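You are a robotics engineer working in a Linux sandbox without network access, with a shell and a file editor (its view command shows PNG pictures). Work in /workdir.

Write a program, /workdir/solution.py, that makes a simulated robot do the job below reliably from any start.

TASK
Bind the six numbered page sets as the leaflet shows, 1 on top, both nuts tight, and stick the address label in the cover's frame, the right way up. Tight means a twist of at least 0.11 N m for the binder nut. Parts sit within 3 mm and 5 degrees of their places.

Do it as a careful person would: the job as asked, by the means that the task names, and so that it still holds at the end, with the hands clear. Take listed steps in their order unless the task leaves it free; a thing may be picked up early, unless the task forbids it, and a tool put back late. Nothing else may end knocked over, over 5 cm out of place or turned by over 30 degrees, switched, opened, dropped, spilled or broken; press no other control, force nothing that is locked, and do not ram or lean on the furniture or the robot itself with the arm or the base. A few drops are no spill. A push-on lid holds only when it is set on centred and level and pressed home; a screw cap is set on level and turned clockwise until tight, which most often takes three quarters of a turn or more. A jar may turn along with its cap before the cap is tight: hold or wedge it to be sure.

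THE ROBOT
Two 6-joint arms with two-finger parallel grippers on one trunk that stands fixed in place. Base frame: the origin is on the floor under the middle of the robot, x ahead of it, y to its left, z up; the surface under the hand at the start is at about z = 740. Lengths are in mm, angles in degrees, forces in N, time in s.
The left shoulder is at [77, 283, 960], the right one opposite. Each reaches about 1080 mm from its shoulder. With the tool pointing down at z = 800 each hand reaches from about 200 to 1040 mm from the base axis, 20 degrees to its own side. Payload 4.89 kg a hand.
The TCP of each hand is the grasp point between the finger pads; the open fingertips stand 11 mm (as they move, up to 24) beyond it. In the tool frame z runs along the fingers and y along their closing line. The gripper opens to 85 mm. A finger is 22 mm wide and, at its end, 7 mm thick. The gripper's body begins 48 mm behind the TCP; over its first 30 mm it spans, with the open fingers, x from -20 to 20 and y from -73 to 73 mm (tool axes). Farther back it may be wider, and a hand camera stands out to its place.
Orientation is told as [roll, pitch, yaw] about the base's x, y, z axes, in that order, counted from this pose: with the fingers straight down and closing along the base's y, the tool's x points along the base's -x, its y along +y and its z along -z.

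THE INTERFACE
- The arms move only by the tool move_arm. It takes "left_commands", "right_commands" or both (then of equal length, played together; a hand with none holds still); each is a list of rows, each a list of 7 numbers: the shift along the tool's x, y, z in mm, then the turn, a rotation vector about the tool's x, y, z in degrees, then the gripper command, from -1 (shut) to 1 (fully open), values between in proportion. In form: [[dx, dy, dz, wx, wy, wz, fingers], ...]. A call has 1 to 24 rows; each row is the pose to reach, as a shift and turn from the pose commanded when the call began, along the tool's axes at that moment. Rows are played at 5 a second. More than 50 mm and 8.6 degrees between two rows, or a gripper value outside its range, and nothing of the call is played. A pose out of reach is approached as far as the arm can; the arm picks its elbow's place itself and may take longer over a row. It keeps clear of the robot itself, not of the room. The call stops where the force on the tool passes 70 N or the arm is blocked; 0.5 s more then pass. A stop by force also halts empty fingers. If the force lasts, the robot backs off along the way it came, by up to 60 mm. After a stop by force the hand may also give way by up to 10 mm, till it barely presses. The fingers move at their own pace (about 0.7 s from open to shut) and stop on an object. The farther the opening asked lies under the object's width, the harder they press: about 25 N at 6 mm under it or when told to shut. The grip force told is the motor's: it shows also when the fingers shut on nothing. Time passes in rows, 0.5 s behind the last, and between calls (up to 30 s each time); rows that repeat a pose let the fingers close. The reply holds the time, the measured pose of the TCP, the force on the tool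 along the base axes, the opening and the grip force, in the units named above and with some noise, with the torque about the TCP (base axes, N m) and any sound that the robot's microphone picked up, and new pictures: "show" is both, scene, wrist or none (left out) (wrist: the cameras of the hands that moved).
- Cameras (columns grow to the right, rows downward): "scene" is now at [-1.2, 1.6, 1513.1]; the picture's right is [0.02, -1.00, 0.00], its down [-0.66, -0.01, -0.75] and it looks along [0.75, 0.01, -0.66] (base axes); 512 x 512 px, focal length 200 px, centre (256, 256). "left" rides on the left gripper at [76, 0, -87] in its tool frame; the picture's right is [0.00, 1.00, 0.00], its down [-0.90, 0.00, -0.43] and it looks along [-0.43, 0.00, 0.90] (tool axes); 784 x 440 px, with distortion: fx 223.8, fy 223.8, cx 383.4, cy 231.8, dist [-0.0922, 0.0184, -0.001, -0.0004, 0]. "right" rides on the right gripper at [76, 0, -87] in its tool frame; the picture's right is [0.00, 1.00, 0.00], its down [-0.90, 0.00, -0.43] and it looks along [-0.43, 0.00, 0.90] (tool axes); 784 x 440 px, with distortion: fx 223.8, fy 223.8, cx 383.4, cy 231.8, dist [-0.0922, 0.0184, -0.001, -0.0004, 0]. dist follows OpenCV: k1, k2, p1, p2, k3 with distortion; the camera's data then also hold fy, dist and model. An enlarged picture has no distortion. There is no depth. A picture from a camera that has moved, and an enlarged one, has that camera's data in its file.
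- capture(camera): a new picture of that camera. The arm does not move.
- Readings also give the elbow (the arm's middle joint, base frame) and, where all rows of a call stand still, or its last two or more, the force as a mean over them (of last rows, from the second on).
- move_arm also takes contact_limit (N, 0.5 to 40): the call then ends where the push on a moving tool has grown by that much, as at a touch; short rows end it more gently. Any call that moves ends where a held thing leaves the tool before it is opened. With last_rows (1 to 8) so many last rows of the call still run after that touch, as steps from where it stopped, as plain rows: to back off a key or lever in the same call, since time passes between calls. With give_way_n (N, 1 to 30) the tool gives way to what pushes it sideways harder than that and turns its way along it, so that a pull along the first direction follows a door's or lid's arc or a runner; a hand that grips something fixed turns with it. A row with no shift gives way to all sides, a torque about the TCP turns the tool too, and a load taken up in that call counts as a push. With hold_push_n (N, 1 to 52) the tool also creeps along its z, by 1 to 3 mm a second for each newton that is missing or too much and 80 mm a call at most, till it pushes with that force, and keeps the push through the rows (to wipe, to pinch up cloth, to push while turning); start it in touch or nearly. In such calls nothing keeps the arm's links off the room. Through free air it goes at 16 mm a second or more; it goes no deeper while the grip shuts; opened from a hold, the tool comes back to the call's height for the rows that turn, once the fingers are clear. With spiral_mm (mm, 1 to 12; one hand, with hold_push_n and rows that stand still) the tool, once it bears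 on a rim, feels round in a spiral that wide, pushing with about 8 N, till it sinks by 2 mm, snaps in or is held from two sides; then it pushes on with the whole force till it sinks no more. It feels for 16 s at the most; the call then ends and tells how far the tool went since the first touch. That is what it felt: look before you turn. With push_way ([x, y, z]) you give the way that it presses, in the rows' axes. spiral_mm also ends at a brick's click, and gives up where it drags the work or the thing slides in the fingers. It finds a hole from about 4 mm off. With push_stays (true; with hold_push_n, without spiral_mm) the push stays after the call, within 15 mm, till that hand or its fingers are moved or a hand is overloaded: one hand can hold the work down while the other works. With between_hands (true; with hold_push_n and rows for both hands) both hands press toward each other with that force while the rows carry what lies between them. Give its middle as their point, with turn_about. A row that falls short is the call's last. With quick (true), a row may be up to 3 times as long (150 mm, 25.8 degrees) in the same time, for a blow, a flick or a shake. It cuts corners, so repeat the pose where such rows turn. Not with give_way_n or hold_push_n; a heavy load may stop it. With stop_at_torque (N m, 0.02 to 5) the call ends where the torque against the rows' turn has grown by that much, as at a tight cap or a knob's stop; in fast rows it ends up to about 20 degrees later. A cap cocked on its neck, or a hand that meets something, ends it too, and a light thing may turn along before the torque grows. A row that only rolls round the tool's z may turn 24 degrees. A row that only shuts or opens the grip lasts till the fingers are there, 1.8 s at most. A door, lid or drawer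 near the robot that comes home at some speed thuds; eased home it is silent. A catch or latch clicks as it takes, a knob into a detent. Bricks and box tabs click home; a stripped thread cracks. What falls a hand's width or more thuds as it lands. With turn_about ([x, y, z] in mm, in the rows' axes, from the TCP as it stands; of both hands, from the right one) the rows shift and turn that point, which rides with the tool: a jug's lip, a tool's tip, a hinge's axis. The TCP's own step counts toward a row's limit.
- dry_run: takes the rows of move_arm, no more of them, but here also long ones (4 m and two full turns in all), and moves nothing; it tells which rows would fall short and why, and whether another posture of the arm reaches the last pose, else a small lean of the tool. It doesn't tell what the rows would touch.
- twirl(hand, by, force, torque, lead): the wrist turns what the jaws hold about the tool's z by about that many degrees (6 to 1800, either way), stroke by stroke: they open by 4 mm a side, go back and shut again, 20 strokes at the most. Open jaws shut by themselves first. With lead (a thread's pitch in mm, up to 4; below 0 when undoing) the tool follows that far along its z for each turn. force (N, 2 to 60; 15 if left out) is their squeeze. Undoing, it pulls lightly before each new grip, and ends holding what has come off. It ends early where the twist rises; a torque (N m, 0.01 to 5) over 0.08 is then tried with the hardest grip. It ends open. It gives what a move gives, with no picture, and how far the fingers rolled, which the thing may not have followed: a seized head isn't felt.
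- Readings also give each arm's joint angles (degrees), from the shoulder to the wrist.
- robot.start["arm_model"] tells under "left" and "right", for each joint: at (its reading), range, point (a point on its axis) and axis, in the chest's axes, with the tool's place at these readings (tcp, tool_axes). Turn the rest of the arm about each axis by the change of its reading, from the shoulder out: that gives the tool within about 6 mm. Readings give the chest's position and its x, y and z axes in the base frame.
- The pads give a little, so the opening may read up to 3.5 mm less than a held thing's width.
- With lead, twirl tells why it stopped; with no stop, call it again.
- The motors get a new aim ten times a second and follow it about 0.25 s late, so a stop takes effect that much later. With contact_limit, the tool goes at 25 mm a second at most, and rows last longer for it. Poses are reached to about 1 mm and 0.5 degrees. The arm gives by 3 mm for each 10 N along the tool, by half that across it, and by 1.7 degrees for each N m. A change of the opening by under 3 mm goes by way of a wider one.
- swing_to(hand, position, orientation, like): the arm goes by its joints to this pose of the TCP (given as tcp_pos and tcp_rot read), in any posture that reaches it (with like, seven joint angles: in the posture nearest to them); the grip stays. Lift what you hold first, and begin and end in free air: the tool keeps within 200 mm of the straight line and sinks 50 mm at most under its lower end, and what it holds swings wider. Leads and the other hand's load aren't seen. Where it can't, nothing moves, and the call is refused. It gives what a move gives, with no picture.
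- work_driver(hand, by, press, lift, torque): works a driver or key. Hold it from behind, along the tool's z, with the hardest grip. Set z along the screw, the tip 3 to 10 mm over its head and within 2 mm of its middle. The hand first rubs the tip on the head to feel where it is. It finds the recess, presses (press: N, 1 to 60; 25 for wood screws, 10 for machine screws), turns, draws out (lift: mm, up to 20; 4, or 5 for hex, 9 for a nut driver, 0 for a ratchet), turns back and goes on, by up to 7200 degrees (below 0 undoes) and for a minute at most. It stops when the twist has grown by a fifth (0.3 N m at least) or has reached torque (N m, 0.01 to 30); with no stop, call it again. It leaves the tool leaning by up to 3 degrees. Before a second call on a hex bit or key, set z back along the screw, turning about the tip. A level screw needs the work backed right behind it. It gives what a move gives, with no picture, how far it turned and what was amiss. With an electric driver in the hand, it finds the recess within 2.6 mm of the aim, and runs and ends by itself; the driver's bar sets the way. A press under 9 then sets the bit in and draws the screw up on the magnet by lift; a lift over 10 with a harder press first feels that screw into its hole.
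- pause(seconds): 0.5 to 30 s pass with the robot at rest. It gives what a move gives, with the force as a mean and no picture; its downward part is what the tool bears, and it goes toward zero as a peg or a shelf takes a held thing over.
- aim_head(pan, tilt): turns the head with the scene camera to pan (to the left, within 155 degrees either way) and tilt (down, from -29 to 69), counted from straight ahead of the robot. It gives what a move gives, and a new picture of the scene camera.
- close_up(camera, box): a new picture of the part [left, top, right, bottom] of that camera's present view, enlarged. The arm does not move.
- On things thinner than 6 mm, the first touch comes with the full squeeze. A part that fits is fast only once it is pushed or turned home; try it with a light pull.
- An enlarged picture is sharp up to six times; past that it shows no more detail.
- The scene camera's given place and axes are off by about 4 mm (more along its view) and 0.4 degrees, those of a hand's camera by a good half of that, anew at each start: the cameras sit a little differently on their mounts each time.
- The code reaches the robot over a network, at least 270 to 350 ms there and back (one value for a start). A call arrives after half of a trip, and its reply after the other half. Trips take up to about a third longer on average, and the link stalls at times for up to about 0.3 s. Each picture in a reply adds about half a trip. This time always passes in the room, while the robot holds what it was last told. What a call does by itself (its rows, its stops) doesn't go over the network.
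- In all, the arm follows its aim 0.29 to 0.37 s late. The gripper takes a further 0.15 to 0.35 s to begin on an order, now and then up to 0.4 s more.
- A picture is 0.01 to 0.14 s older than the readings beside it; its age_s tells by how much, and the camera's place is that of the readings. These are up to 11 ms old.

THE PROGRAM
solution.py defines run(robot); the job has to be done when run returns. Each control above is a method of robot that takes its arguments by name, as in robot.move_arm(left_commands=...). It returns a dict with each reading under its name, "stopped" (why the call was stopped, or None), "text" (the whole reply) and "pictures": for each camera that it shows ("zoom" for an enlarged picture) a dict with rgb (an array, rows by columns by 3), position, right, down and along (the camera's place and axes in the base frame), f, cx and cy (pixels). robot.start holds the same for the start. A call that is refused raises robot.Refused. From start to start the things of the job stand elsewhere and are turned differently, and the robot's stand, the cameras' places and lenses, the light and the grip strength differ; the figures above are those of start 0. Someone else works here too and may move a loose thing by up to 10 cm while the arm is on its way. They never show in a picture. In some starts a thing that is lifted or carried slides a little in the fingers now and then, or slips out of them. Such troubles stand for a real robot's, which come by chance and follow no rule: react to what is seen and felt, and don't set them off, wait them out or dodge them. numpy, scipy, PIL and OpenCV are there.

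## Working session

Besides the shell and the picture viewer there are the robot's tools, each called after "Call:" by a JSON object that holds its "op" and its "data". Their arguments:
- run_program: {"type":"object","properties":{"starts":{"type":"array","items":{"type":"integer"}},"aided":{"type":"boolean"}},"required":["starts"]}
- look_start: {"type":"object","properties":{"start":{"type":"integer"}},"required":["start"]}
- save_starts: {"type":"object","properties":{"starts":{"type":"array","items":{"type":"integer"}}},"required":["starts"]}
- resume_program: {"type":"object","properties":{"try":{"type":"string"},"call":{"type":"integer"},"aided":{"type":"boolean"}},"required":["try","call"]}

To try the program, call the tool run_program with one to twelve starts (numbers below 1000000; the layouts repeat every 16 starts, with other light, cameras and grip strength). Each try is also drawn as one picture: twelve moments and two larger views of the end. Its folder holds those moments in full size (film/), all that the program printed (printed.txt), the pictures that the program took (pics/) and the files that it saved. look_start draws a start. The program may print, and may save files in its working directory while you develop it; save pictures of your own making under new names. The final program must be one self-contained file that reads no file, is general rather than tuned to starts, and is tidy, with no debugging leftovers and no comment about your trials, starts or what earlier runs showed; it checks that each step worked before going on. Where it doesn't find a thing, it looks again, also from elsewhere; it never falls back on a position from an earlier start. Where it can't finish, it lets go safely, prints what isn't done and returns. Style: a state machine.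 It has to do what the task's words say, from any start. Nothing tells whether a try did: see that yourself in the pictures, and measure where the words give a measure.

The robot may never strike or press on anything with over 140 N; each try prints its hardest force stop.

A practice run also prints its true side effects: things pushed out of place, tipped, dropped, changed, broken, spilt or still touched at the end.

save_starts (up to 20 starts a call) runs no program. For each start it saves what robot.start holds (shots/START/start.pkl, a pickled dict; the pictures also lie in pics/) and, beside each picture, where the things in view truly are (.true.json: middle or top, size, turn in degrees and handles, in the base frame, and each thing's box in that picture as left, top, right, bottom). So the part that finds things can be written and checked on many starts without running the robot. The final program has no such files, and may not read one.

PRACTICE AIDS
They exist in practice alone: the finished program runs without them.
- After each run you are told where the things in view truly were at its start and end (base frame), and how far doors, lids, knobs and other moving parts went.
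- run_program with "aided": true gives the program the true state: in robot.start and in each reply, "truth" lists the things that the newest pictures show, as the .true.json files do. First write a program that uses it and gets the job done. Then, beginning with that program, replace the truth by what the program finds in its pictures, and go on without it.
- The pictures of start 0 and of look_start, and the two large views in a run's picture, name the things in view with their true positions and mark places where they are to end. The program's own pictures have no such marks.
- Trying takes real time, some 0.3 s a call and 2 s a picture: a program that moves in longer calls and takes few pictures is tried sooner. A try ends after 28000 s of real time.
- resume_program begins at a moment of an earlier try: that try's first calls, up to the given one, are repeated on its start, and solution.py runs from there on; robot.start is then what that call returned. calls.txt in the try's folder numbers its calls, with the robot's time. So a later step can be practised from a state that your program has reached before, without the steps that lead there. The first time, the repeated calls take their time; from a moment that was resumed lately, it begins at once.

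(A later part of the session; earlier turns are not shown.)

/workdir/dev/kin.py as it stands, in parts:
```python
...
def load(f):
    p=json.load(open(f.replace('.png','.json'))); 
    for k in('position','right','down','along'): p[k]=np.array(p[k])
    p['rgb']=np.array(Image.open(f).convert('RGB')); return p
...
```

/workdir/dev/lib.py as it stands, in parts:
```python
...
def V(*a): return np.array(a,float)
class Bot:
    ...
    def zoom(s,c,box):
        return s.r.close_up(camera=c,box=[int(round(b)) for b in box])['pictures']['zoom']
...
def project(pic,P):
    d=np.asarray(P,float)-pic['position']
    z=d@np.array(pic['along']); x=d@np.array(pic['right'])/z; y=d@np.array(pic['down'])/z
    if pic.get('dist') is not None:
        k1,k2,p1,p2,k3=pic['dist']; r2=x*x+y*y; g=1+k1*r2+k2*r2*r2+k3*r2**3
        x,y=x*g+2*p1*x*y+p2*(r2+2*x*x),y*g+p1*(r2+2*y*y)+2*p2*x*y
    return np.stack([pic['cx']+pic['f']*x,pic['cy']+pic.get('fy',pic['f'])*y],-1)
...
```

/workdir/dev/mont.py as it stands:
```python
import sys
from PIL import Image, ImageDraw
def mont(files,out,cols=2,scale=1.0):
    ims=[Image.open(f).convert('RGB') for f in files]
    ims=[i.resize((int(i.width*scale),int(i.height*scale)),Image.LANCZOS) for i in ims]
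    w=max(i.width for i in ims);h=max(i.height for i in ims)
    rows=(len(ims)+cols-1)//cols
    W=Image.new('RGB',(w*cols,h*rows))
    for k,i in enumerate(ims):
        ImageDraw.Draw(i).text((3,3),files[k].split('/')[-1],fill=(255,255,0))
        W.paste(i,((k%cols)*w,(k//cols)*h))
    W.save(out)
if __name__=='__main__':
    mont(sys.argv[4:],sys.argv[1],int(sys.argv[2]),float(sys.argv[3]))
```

Call:
{"op": "run_program", "data": {"starts": [3,1,10,6], "aided": true}}

```text
start 3: the program ran to its end; ended at 26 s after 18 calls; force stops 0; side effects: none; picture: runs/006_start3/film.png
truly, at the start (base frame, mm): red page set middle [755.0, 290.0, 839.0], turned -90.0 degrees; orange page set middle [857.0, 290.0, 851.0], turned -90.0 degrees; yellow page set middle [687.0, 290.0, 831.0], turned -90.0 degrees; green page set middle [823.0, 290.0, 847.0], turned -90.0 degrees; blue page set middle [721.0, 290.0, 835.0], turned -90.0 degrees; purple page set middle [789.0, 290.0, 843.0], turned -90.0 degrees; front cover middle [891.0, 290.0, 846.0], turned -90.0 degrees; address label middle [869.0, -389.0, 815.0], turned -84.0 degrees; clamp bar middle [921.0, -261.0, 744.0], turned -22.0 degrees; binder nut middle [721.0, -178.0, 746.0], turned 172.0 degrees; binder nut middle [788.0, -243.0, 746.0], turned 129.0 degrees; post binder middle [810.0, 0.0, 818.0], turned -90.0 degrees
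truly, at the end (base frame, mm): red page set middle [755.0, 290.0, 839.0], turned -90.0 degrees; orange page set middle [857.0, 290.0, 851.0], turned -90.0 degrees; yellow page set middle [687.0, 290.0, 831.0], turned -90.0 degrees; green page set middle [823.0, 290.0, 847.0], turned -90.0 degrees; blue page set middle [721.0, 290.0, 835.0], turned -90.0 degrees; purple page set middle [789.0, 290.0, 843.0], turned -90.0 degrees; front cover middle [891.0, 290.0, 846.0], turned -90.0 degrees; address label middle [869.0, -389.0, 815.0], turned -84.0 degrees; clamp bar middle [921.0, -261.0, 744.0], turned -22.0 degrees; binder nut middle [721.0, -178.0, 746.0], turned 172.0 degrees; binder nut middle [788.0, -243.0, 746.0], turned 129.0 degrees; post binder middle [810.0, 0.0, 818.0], turned -90.0 degrees; leaflet middle [1085.0, 50.0, 873.0], turned -90.0 degrees; label feeder middle [918.0, -384.0, 777.0], turned -84.0 degrees
[]
(np.float64(76.26430878324663), -98.36718273658883) t 12.1 right [847.7, -5.8, 924.2] [-14.7, 0.2, 117.3] F [0.9, 0.1, -0.2] T [-0.02, -0.02, 0.0] w 85.3 0.1 J [18.5, 52.7, 0.0, 49.7, 117.0, 87.9, -98.5] None
(np.float64(25.16969028381766), -8.702431394030913) t 16.4 right [868.6, 0.7, 926.0] [0.0, -7.9, 27.2] F [0.1, 0.2, -0.1] T [-0.02, 0.0, 0.03] w 85.3 0.0 J [18.7, 62.5, 0.0, 28.1, 98.4, 88.8, -8.4] None
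(np.float64(76.26653689146235), 80.36565827530988) t 20.9 right [856.4, -19.8, 924.1] [15.4, 0.2, -62.5] F [0.2, -0.1, -0.4] T [0.0, -0.03, -0.04] w 85.3 0.1 J [17.2, 52.5, 0.0, 50.3, 118.0, 87.1, 80.1] None
(np.float64(166.06258306710276), 140.62810909152716) t 25.0 right [827.0, -28.3, 911.2] [16.0, 25.5, -119.1] F [0.0, -0.4, 0.0] T [-0.01, 0.04, -0.02] w 85.3 0.0 J [16.6, 44.7, 0.0, 74.4, 148.5, 84.8, 140.8] None
[('leaflet', [1085.0, 50.0, 873.0], -90.0, [420.0, 193.0, 265.0]), ('label feeder', [918.0, -384.0, 777.0], -84.0, [120.0, 118.0, 75.0])]
31.041187047958374

start 1: the program ran to its end; ended at 25 s after 18 calls; force stops 0; side effects: none; picture: runs/006_start1/film.png
truly, at the start (base frame, mm): red page set middle [805.0, 390.0, 839.0], turned -90.0 degrees; orange page set middle [907.0, 390.0, 851.0], turned -90.0 degrees; yellow page set middle [737.0, 390.0, 831.0], turned -90.0 degrees; green page set middle [873.0, 390.0, 847.0], turned -90.0 degrees; blue page set middle [771.0, 390.0, 835.0], turned -90.0 degrees; purple page set middle [839.0, 390.0, 843.0], turned -90.0 degrees; front cover middle [941.0, 390.0, 846.0], turned -90.0 degrees; address label middle [835.0, -320.0, 815.0], turned -69.0 degrees; clamp bar middle [1001.0, 58.0, 744.0], turned 109.0 degrees; binder nut middle [751.0, -170.0, 746.0], turned -49.0 degrees; binder nut middle [740.0, -15.0, 746.0], turned -126.0 degrees
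truly, at the end (base frame, mm): red page set middle [805.0, 390.0, 839.0], turned -90.0 degrees; orange page set middle [907.0, 390.0, 851.0], turned -90.0 degrees; yellow page set middle [737.0, 390.0, 831.0], turned -90.0 degrees; green page set middle [873.0, 390.0, 847.0], turned -90.0 degrees; blue page set middle [771.0, 390.0, 835.0], turned -90.0 degrees; purple page set middle [839.0, 390.0, 843.0], turned -90.0 degrees; front cover middle [941.0, 390.0, 846.0], turned -90.0 degrees; address label middle [835.0, -320.0, 815.0], turned -69.0 degrees; clamp bar middle [1001.0, 58.0, 744.0], turned 109.0 degrees; binder nut middle [751.0, -170.0, 746.0], turned -49.0 degrees; binder nut middle [740.0, -15.0, 746.0], turned -126.0 degrees; post binder middle [860.0, 100.0, 818.0], turned -90.0 degrees; leaflet middle [1165.0, 26.0, 873.0], turned -88.0 degrees; label feeder middle [881.0, -302.0, 777.0], turned -69.0 degrees
[('label feeder', [881.0, -302.0, 777.0], -69.0, [120.0, 118.0, 75.0])]
(np.float64(34.94774001868063), -97.52182596642118) t 11.1 right [886.0, 87.5, 918.7] [-24.1, 0.1, 121.1] F [-0.1, 0.9, 0.3] T [0.01, -0.02, 0.01] w 85.2 0.0 J [22.8, 63.5, 0.0, 34.0, 121.3, 86.7, -97.7] None
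(np.float64(20.32841109933895), -8.023058998286274) t 16.1 right [899.5, 86.1, 922.1] [0.1, -22.6, 31.1] F [0.7, 0.7, -0.3] T [-0.02, 0.01, -0.01] w 85.2 0.0 J [22.4, 67.5, 0.0, 24.6, 114.6, 86.6, -8.1] None
(np.float64(34.97670008951388), 81.33675448031939) t 20.1 right [895.1, 72.9, 919.3] [24.0, -0.3, -58.9] F [-0.4, 0.2, 0.6] T [0.01, -0.02, 0.0] w 85.2 0.0 J [21.7, 63.6, 0.0, 33.6, 120.9, 86.4, 81.3] None
(np.float64(73.3215415937085), 141.6833049661886) t 23.7 right [879.6, 69.4, 910.6] [15.9, 26.0, -115.3] F [-0.3, 0.0, -0.4] T [0.02, -0.01, 0.0] w 85.2 0.1 J [21.5, 58.0, 0.0, 49.0, 136.8, 84.9, 141.8] None
[('leaflet', [1165.0, 26.0, 873.0], -88.0, [420.0, 193.0, 265.0]), ('label feeder', [881.0, -302.0, 777.0], -69.0, [120.0, 118.0, 75.0])]
31.912155389785767

start 10: the program ran to its end; ended at 24 s after 18 calls; force stops 0; side effects: none; picture: runs/006_start10/film.png
truly, at the start (base frame, mm): red page set middle [755.0, 90.0, 839.0], turned -90.0 degrees; orange page set middle [857.0, 90.0, 851.0], turned -90.0 degrees; yellow page set middle [687.0, 90.0, 831.0], turned -90.0 degrees; green page set middle [823.0, 90.0, 847.0], turned -90.0 degrees; blue page set middle [721.0, 90.0, 835.0], turned -90.0 degrees; purple page set middle [789.0, 90.0, 843.0], turned -90.0 degrees; front cover middle [891.0, 90.0, 846.0], turned -90.0 degrees; address label middle [743.0, -595.0, 815.0], turned -75.0 degrees; clamp bar middle [931.0, -78.0, 744.0], turned 104.0 degrees; binder nut middle [843.0, -450.0, 746.0], turned -95.0 degrees; binder nut middle [765.0, -377.0, 746.0], turned 75.0 degrees; post binder middle [810.0, -200.0, 818.0], turned -90.0 degrees
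truly, at the end (base frame, mm): red page set middle [755.0, 90.0, 839.0], turned -90.0 degrees; orange page set middle [857.0, 90.0, 851.0], turned -90.0 degrees; yellow page set middle [687.0, 90.0, 831.0], turned -90.0 degrees; green page set middle [823.0, 90.0, 847.0], turned -90.0 degrees; blue page set middle [721.0, 90.0, 835.0], turned -90.0 degrees; purple page set middle [789.0, 90.0, 843.0], turned -90.0 degrees; front cover middle [891.0, 90.0, 846.0], turned -90.0 degrees; clamp bar middle [931.0, -78.0, 744.0], turned 104.0 degrees; binder nut middle [843.0, -450.0, 746.0], turned -95.0 degrees; binder nut middle [765.0, -377.0, 746.0], turned 75.0 degrees; post binder middle [810.0, -200.0, 818.0], turned -90.0 degrees; leaflet middle [1147.0, -293.0, 873.0], turned -85.0 degrees; label feeder middle [790.0, -582.0, 777.0], turned -75.0 degrees
[]
(np.float64(148.00099726542464), -99.18488954602708) t 10.0 right [847.3, -196.2, 923.8] [-14.9, 0.2, 105.0] F [0.2, -0.7, 0.0] T [-0.03, 0.06, 0.04] w 85.5 0.1 J [5.8, 41.8, 0.0, 69.8, 126.4, 87.8, -99.0] None
(np.float64(78.37509934623563), -9.35064075807737) t 14.3 right [873.8, -201.3, 927.7] [0.0, -5.1, 15.1] F [0.3, -0.1, 0.2] T [0.01, 0.04, -0.03] w 85.5 0.0 J [5.6, 50.0, 0.0, 50.8, 105.9, 89.1, -9.4] None
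(np.float64(148.0007286455351), 79.42510655852776) t 18.7 right [850.5, -215.2, 923.5] [15.2, 0.0, -74.7] F [0.6, -0.9, -1.3] T [-0.04, -0.02, -0.01] w 85.5 0.1 J [4.2, 41.5, 0.0, 70.6, 127.0, 87.1, 79.3] None
(np.float64(239.16884462434348), 139.5845983537024) t 22.6 right [823.7, -217.5, 910.8] [16.1, 25.3, -131.1] F [-0.1, -0.4, 0.0] T [-0.05, 0.05, -0.01] w 85.5 0.1 J [3.3, 36.4, 0.0, 89.6, 155.2, 84.3, 139.6] None
[('leaflet', [1147.0, -293.0, 873.0], -85.0, [420.0, 193.0, 265.0]), ('label feeder', [790.0, -582.0, 777.0], -75.0, [120.0, 118.0, 75.0])]
31.907068729400635

start 6: the program ran to its end; ended at 25 s after 18 calls; force stops 0; side effects: none; picture: runs/006_start6/film.png
truly, at the start (base frame, mm): red page set middle [755.0, 340.0, 839.0], turned -90.0 degrees; orange page set middle [857.0, 340.0, 851.0], turned -90.0 degrees; yellow page set middle [687.0, 340.0, 831.0], turned -90.0 degrees; green page set middle [823.0, 340.0, 847.0], turned -90.0 degrees; blue page set middle [721.0, 340.0, 835.0], turned -90.0 degrees; purple page set middle [789.0, 340.0, 843.0], turned -90.0 degrees; front cover middle [891.0, 340.0, 846.0], turned -90.0 degrees; address label middle [810.0, -345.0, 815.0], turned -94.0 degrees; clamp bar middle [864.0, -174.0, 744.0], turned 7.0 degrees; binder nut middle [826.0, -108.0, 746.0], turned -107.0 degrees; binder nut middle [849.0, -242.0, 746.0], turned -44.0 degrees; label feeder middle [858.0, -349.0, 777.0], turned -94.0 degrees; post binder middle [810.0, 50.0, 818.0], turned -90.0 degrees
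truly, at the end (base frame, mm): red page set middle [755.0, 340.0, 839.0], turned -90.0 degrees; orange page set middle [857.0, 340.0, 851.0], turned -90.0 degrees; yellow page set middle [687.0, 340.0, 831.0], turned -90.0 degrees; green page set middle [823.0, 340.0, 847.0], turned -90.0 degrees; blue page set middle [721.0, 340.0, 835.0], turned -90.0 degrees; purple page set middle [789.0, 340.0, 843.0], turned -90.0 degrees; front cover middle [891.0, 340.0, 846.0], turned -90.0 degrees; address label middle [810.0, -345.0, 815.0], turned -94.0 degrees; clamp bar middle [864.0, -174.0, 744.0], turned 7.0 degrees; binder nut middle [826.0, -108.0, 746.0], turned -107.0 degrees; binder nut middle [849.0, -242.0, 746.0], turned -44.0 degrees; post binder middle [810.0, 50.0, 818.0], turned -90.0 degrees; leaflet middle [1105.0, 98.0, 873.0], turned -106.0 degrees; label feeder middle [858.0, -349.0, 777.0], turned -94.0 degrees
[('label feeder', [858.0, -349.0, 777.0], -94.0, [120.0, 118.0, 75.0])]
(np.float64(52.57519569223962), -98.12890999312071) t 10.8 right [847.5, 47.3, 922.1] [-14.8, 0.0, 119.9] F [-1.2, -0.7, 0.6] T [-0.01, -0.03, 0.0] w 85.2 0.1 J [21.7, 57.5, 0.0, 40.9, 113.1, 87.9, -98.0] None
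(np.float64(37.215904256356794), -8.632562828364568) t 14.9 right [859.1, 41.3, 926.4] [-0.2, -14.0, 30.5] F [-0.7, -0.4, 0.0] T [0.0, -0.01, 0.02] w 85.2 0.0 J [21.1, 59.6, 0.0, 35.9, 109.4, 88.0, -9.1] None
(np.float64(52.57796459396343), 80.63977566007735) t 19.9 right [856.4, 30.1, 924.0] [15.0, 0.1, -60.1] F [-0.5, -0.4, -1.1] T [-0.02, 0.0, 0.0] w 85.2 0.1 J [20.4, 57.2, 0.0, 41.3, 113.3, 87.5, 80.8] None
(np.float64(141.97781261160992), 140.92723356357226) t 23.8 right [829.4, 20.6, 911.7] [16.2, 25.9, -116.3] F [0.3, 0.4, -0.1] T [-0.02, 0.0, 0.02] w 85.2 0.1 J [19.7, 47.8, 0.0, 68.6, 146.2, 84.7, 141.1] None
[('leaflet', [1105.0, 98.0, 873.0], -106.0, [420.0, 193.0, 265.0]), ('label feeder', [858.0, -349.0, 777.0], -94.0, [120.0, 118.0, 75.0])]
30.880066633224487
```

```bash
cd /workdir; ls runs; ls runs/006*/pics/*.png; ls -l --time-style=full-iso runs/*/film.png
```

```text
002_start3
003_start3
004_start3
005_start3
006_start1
006_start10
006_start3
006_start6
runs/006_start1/pics/000_left.png
runs/006_start1/pics/000_right.png
runs/006_start1/pics/000_scene.png
runs/006_start1/pics/003_scene.png
runs/006_start1/pics/004_zoom.png
runs/006_start1/pics/005_left.png
runs/006_start1/pics/006_right.png
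runs/006_start1/pics/009_right.png
runs/006_start1/pics/010_zoom.png
runs/006_start1/pics/012_right.png
runs/006_start1/pics/014_zoom.png
runs/006_start1/pics/016_right.png
runs/006_start1/pics/017_zoom.png
runs/006_start1/pics/020_right.png
runs/006_start1/pics/021_zoom.png
runs/006_start10/pics/000_left.png
runs/006_start10/pics/000_right.png
runs/006_start10/pics/000_scene.png
runs/006_start10/pics/003_scene.png
runs/006_start10/pics/004_zoom.png
runs/006_start10/pics/005_left.png
runs/006_start10/pics/006_right.png
runs/006_start10/pics/009_right.png
runs/006_start10/pics/010_zoom.png
runs/006_start10/pics/012_right.png
runs/006_start10/pics/013_zoom.png
runs/006_start10/pics/016_right.png
runs/006_start10/pics/017_zoom.png
runs/006_start10/pics/019_right.png
runs/006_start10/pics/020_zoom.png
runs/006_start3/pics/000_left.png
runs/006_start3/pics/000_right.png
runs/006_start3/pics/000_scene.png
runs/006_start3/pics/004_scene.png
runs/006_start3/pics/005_zoom.png
runs/006_start3/pics/006_left.png
runs/006_start3/pics/007_right.png
runs/006_start3/pics/010_right.png
runs/006_start3/pics/011_zoom.png
runs/006_start3/pics/013_right.png
runs/006_start3/pics/014_zoom.png
runs/006_start3/pics/017_right.png
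runs/006_start3/pics/018_zoom.png
runs/006_start3/pics/020_right.png
runs/006_start3/pics/021_zoom.png
runs/006_start6/pics/000_left.png
runs/006_start6/pics/000_right.png
runs/006_start6/pics/000_scene.png
runs/006_start6/pics/003_scene.png
runs/006_start6/pics/004_zoom.png
runs/006_start6/pics/005_left.png
runs/006_start6/pics/006_right.png
runs/006_start6/pics/009_right.png
runs/006_start6/pics/010_zoom.png
runs/006_start6/pics/012_right.png
runs/006_start6/pics/013_zoom.png
runs/006_start6/pics/016_right.png
runs/006_start6/pics/017_zoom.png
runs/006_start6/pics/019_right.png
runs/006_start6/pics/020_zoom.png
-rw-r--r-- 1 agent agent  697857 1970-01-01 00:00:00.000000000 +0000 runs/002_start3/film.png
-rw-r--r-- 1 agent agent  909054 1970-01-01 00:00:00.000000000 +0000 runs/003_start3/film.png
-rw-r--r-- 1 agent agent  927363 1970-01-01 00:00:00.000000000 +0000 runs/004_start3/film.png
-rw-r--r-- 1 agent agent 1036306 1970-01-01 00:00:00.000000000 +0000 runs/005_start3/film.png
-rw-r--r-- 1 agent agent  832399 1970-01-01 00:00:00.000000000 +0000 runs/006_start1/film.png
-rw-r--r-- 1 agent agent  886869 1970-01-01 00:00:00.000000000 +0000 runs/006_start10/film.png
-rw-r--r-- 1 agent agent  862200 1970-01-01 00:00:00.000000000 +0000 runs/006_start3/film.png
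-rw-r--r-- 1 agent agent  915860 1970-01-01 00:00:00.000000000 +0000 runs/006_start6/film.png
```

```bash
cd /workdir; python3 dev/mont.py pics/m.png 4 0.62 $(for s in 3 1 10 6; do ls runs/006_start$s/pics/*zoom.png | tail -4; done); python3 dev/mont.py pics/m2.png 3 0.8 $(for s in 1 10; do ls runs/006_start$s/pics/*.png | sed -n 5,7p; done)
```

```text
(no output)
```

View /workdir/pics/m.png

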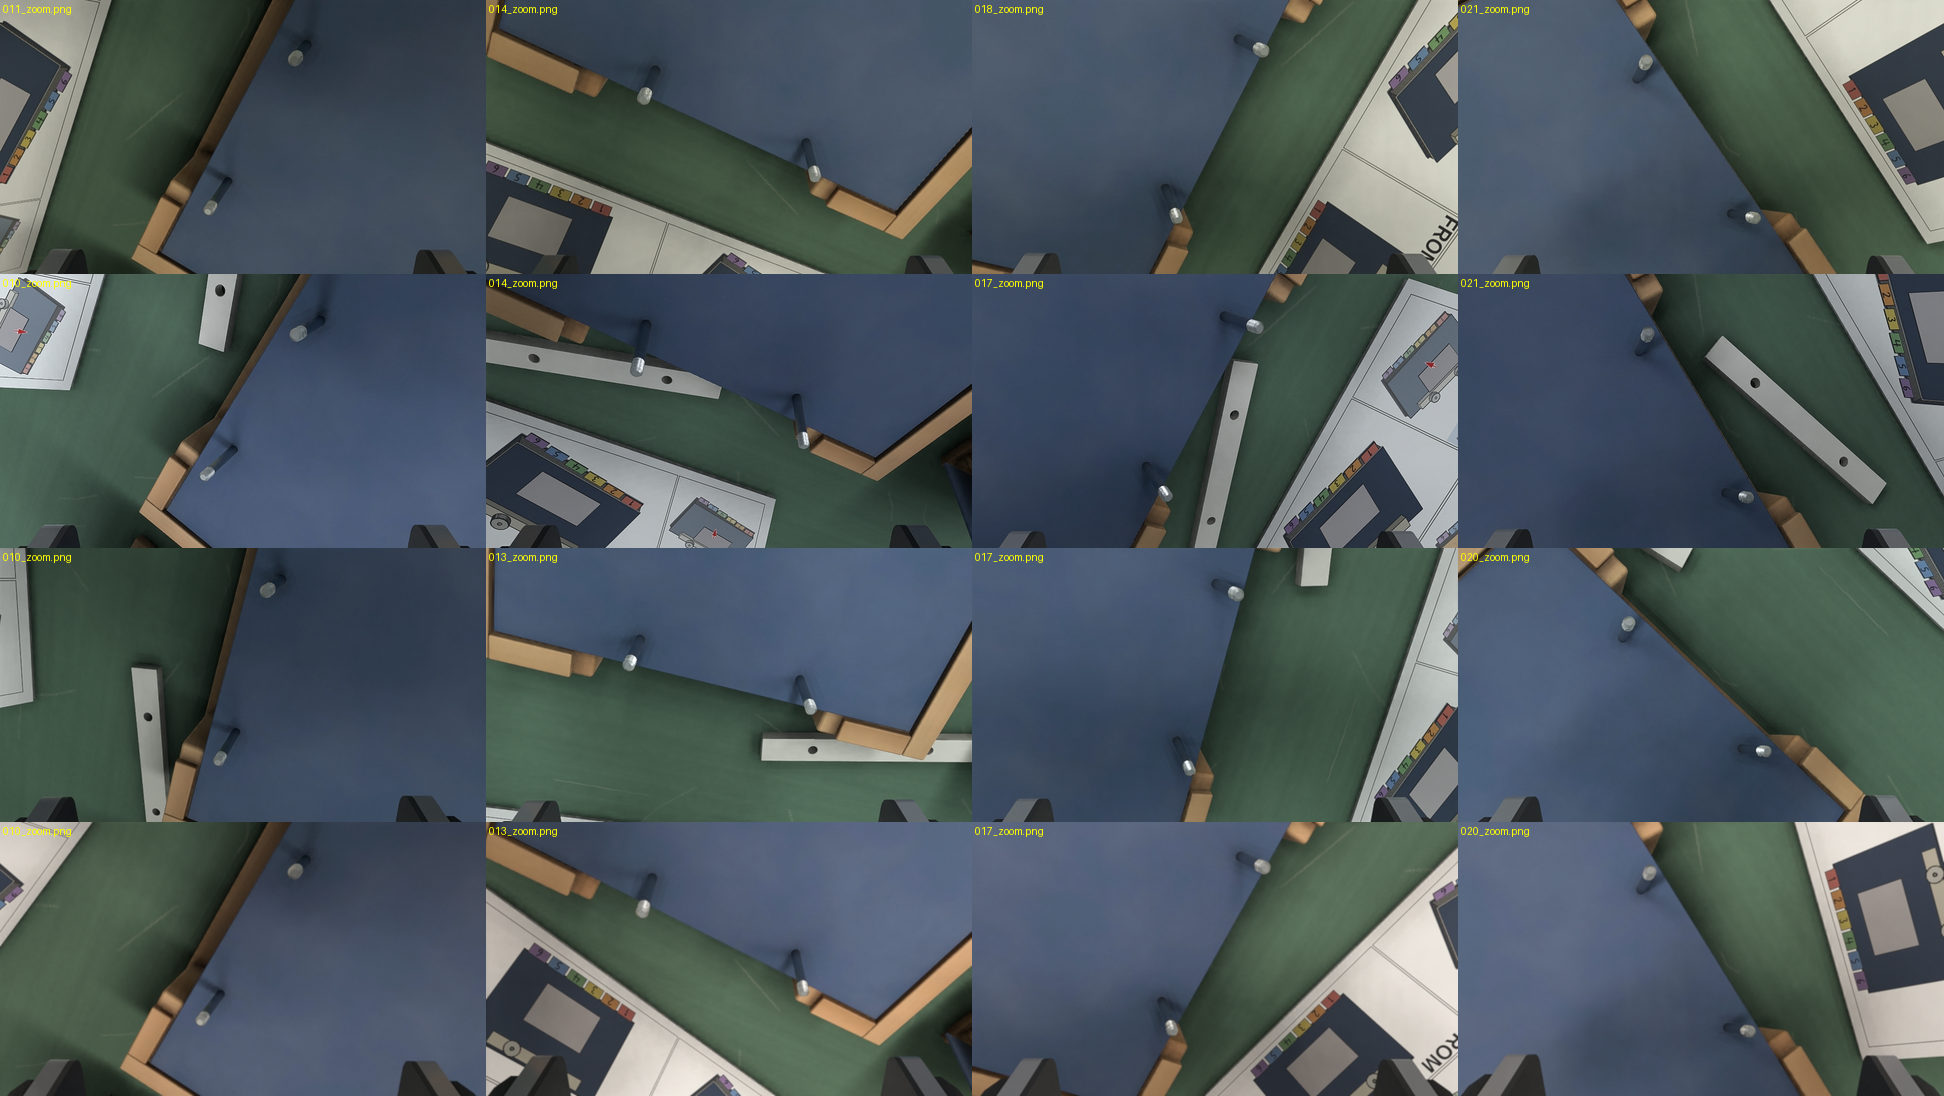

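View /workdir/pics/m2.png

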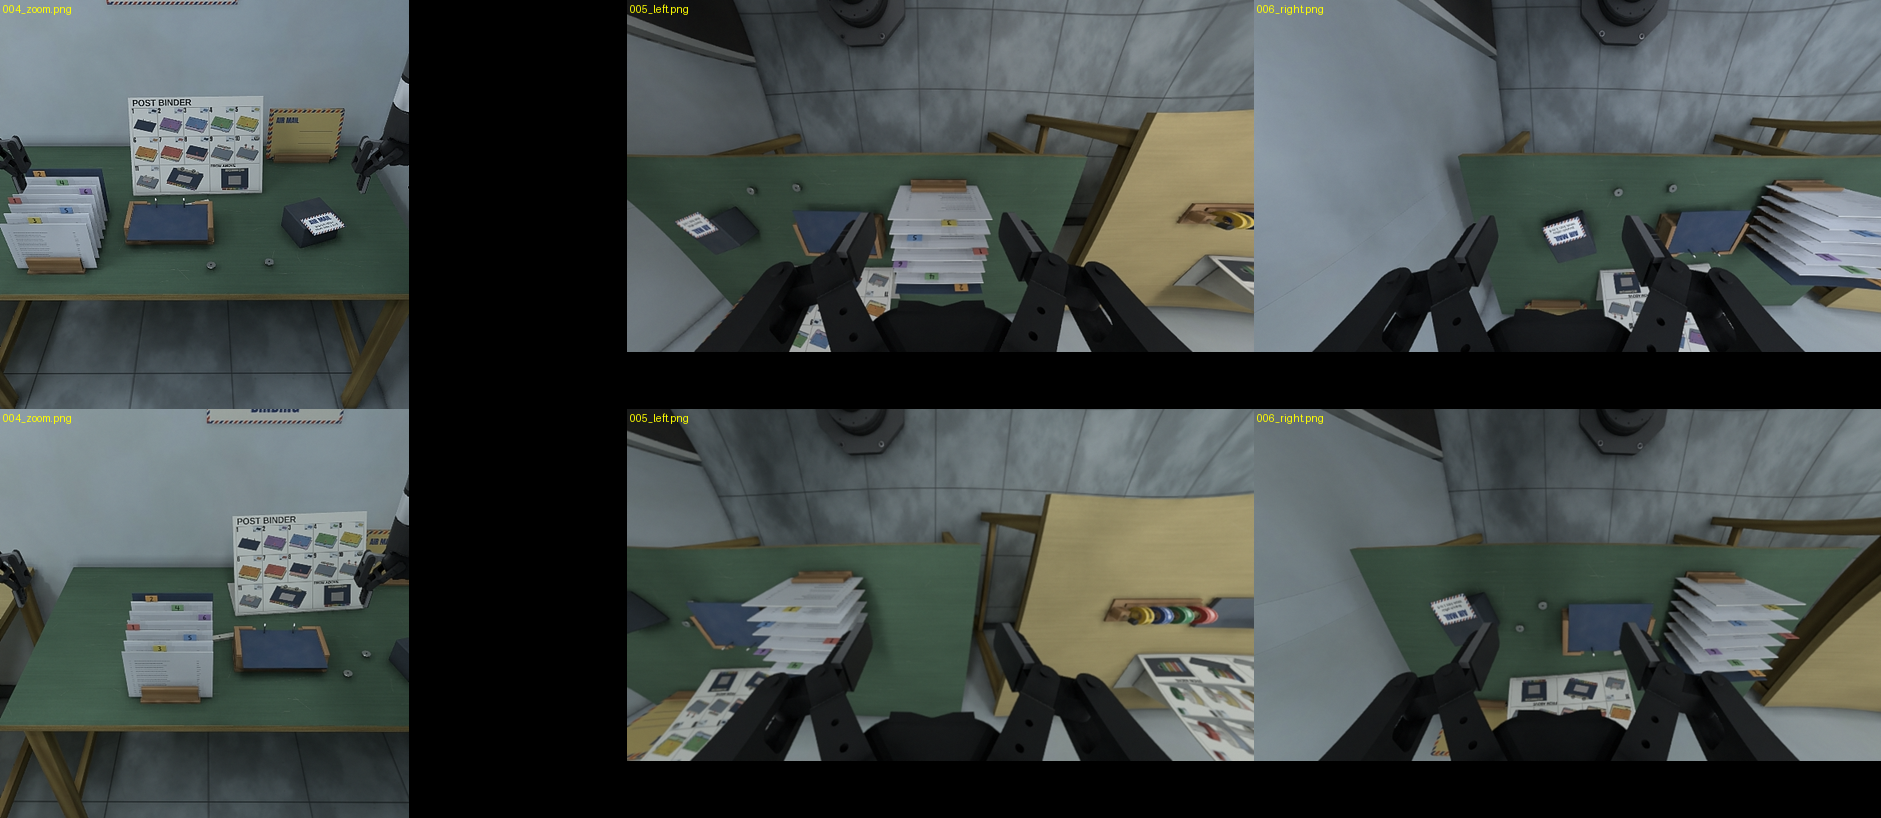

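```bash
cd /workdir/dev && cat > vis.py <<'EOF'
from kin import *
import glob
from scipy.optimize import least_squares
def ortho(pic,origin,u,v,half,res):
    nu,nv=int(round(half[0]/res)),int(round(half[1]/res))
    a,b=np.meshgrid(np.arange(-nu,nu+1)*res,np.arange(-nv,nv+1)*res)
    P=origin+a[...,None]*u+b[...,None]*v
    uv=project(pic,P).astype(np.float32)-OFFS
    return cv2.remap(pic['rgb'].astype(np.float32),uv[...,0],uv[...,1],cv2.INTER_CUBIC,borderMode=cv2.BORDER_REPLICATE)
OFFS=0.5
def peak(S):
    j,i=np.unravel_index(np.argmax(S),S.shape); 
    di=dj=0
    if 0<i<S.shape[1]-1: di=0.5*(S[j,i-1]-S[j,i+1])/(S[j,i-1]-2*S[j,i]+S[j,i+1]-1e-9)
    if 0<j<S.shape[0]-1: dj=0.5*(S[j-1,i]-S[j+1,i])/(S[j-1,i]-2*S[j,i]+S[j+1,i]-1e-9)
    return np.array([i+di,j+dj]),S[j,i]
def tip(pic,guess,reach=12,res=0.15,L=8,r=2.5):
    im=ortho(pic,guess,X,Y,(reach+9,reach+9),res)
    f=np.log(im.min(2).clip(0)+15)
    c=pic['position']; foot=(c-guess)[:2]*L/(c[2]-guess[2]+L)
    n=int(8/res); a,b=np.meshgrid(np.arange(-n,n+1)*res,np.arange(-n,n+1)*res)
    t=np.clip((a*foot[0]+b*foot[1])/(foot@foot+1e-9),0,1)
    d=np.hypot(a-t*foot[0],b-t*foot[1])-r
    w=np.where(t<0.99,1,0.2)
    K=-d*np.exp(-d*d/(2*0.35**2))*w; K[K>0]/=K[K>0].sum(); K[K<0]/=-K[K<0].sum()
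    S=cv2.matchTemplate(f,K.astype(np.float32),cv2.TM_CCORR)
    q,s=peak(S); q=(q-(np.array(S.shape[::-1])-1)/2)*res
    return guess+V(q[0],q[1],0),s,im
if __name__=='__main__':
    np.set_printoptions(precision=2,suppress=True,linewidth=150)
    rows=[]
    for s,(bx,by) in {3:(810,0),1:(860,100),10:(810,-200),6:(810,50)}.items():
        fs=sorted(glob.glob(f'../runs/006_start{s}/pics/*zoom.png'))[-4:]
        row=[];obs=[]
        for f in fs:
            pic=load(f)
            for sg in(-1,1):
                g=V(bx+62,by+40*sg,836)
                p,sc,im=tip(pic,g)
                im2=ortho(pic,p,X,Y,(9,9),0.08).clip(0,255).astype(np.uint8)
                cv2.circle(im2,(im2.shape[1]//2,im2.shape[0]//2),31,(255,0,0),1)
                row.append(im2); obs.append((pic,sg,p)); print(s,f[-12:],p-g,round(sc,2))
        rows.append(np.hstack(row))
        def res(x):
            out=[]
            for pic,sg,p in obs:
                C=np.stack([pic['right'],pic['down'],pic['along']],1)
                d=C.T@(p-pic['position']); d=C@Rot.from_rotvec(np.radians(x[3:6])).apply(d)
                o=pic['position']+C@x[:3]
                q=o+d*(836-o[2])/d[2]
                t=V(bx+62+x[6],by+x[7])+sg*40*V(-math.sin(x[8]/57.3),math.cos(x[8]/57.3))
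                out+=list((q[:2]-t)/0.15)
            return np.r_[out,x[:3]/2,x[3:6]/0.25]
        r=least_squares(res,np.zeros(9)); print('cal',r.x,'\n res',r.fun[:16]*0.15)
    Image.fromarray(np.vstack(rows)).save('../pics/m.png')
EOF
python3 vis.py
```

```text
3 011_zoom.png [-2.33  0.42  0.  ] 0.56
3 011_zoom.png [-2.13  0.55  0.  ] 0.41
3 014_zoom.png [-0.09  1.91  0.  ] 0.71
3 014_zoom.png [0.09 2.58 0.  ] 0.71
3 018_zoom.png [ 1.5  -0.72  0.  ] 0.61
3 018_zoom.png [1.69 0.   0.  ] 0.66
3 021_zoom.png [-0.03 -1.7   0.  ] 0.61
3 021_zoom.png [ 0.13 -1.22  0.  ] 0.55
cal [-1.04 -1.29  0.6  -0.03 -0.12 -0.   -0.45  0.26 -0.16] 
 res [ 0.04  0.    0.08 -0.14 -0.05  0.05 -0.05  0.12  0.07 -0.14  0.06 -0.07 -0.06  0.07 -0.09  0.11]
1 010_zoom.png [-0.69 -0.34  0.  ] 0.57
1 010_zoom.png [-0.74  0.51  0.  ] 0.48
1 014_zoom.png [2.82 7.23 0.  ] 0.25
1 014_zoom.png [ 0.48 -0.01  0.  ] 0.66
1 017_zoom.png [-0.88 -1.82  0.  ] 0.58
1 017_zoom.png [-1.05 -1.04  0.  ] 0.63
1 021_zoom.png [-1.18 -1.5   0.  ] 0.64
1 021_zoom.png [-1.4  -0.72  0.  ] 0.5
cal [-4.68 -4.15 -2.11 -0.81  1.15  2.12 -0.58  0.49 -1.42] 
 res [ 1.31 -2.33  0.68 -0.79  1.25  4.88  0.23 -0.41 -2.   -0.95 -1.1   0.1  -0.55 -1.07  0.18  0.57]
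10 010_zoom.png [1.22 0.16 0.  ] 0.6
10 010_zoom.png [ 1.11 -0.71  0.  ] 0.43
10 013_zoom.png [ 0.91 -1.65  0.  ] 0.74
10 013_zoom.png [ 0.62 -2.41  0.  ] 0.82
10 017_zoom.png [-0.81 -1.12  0.  ] 0.61
10 017_zoom.png [-0.88 -2.02  0.  ] 0.69
10 020_zoom.png [-1.13  0.2   0.  ] 0.68
10 020_zoom.png [-1.45 -0.88  0.  ] 0.58
cal [ 0.98 -0.82 -2.11 -0.18  0.06  0.04  0.06 -1.01  0.12] 
 res [ 0.07 -0.03  0.11 -0.15 -0.02  0.   -0.07  0.03  0.15  0.    0.25  0.09 -0.19  0.06 -0.29 -0.01]
6 010_zoom.png [ 1.23 -1.27  0.  ] 0.5
6 010_zoom.png [ 1.65 -3.    0.  ] 0.34
6 013_zoom.png [-2.44 -0.29  0.  ] 0.46
6 013_zoom.png [-2.42 -2.52  0.  ] 0.36
6 017_zoom.png [-0.85  3.33  0.  ] 0.52
6 017_zoom.png [-0.43  1.8   0.  ] 0.52
6 020_zoom.png [1.76 2.54 0.  ] 0.48
6 020_zoom.png [1.92 1.52 0.  ] 0.38
cal [-0.72  1.88 -2.79 -0.25  0.13  0.17  0.33  0.11 -0.32] 
 res [ 0.01  0.14  0.04  0.12 -0.03 -0.03 -0.15 -0.22  0.04  0.06  0.18  0.13 -0.01 -0.14 -0.07 -0.06]
```

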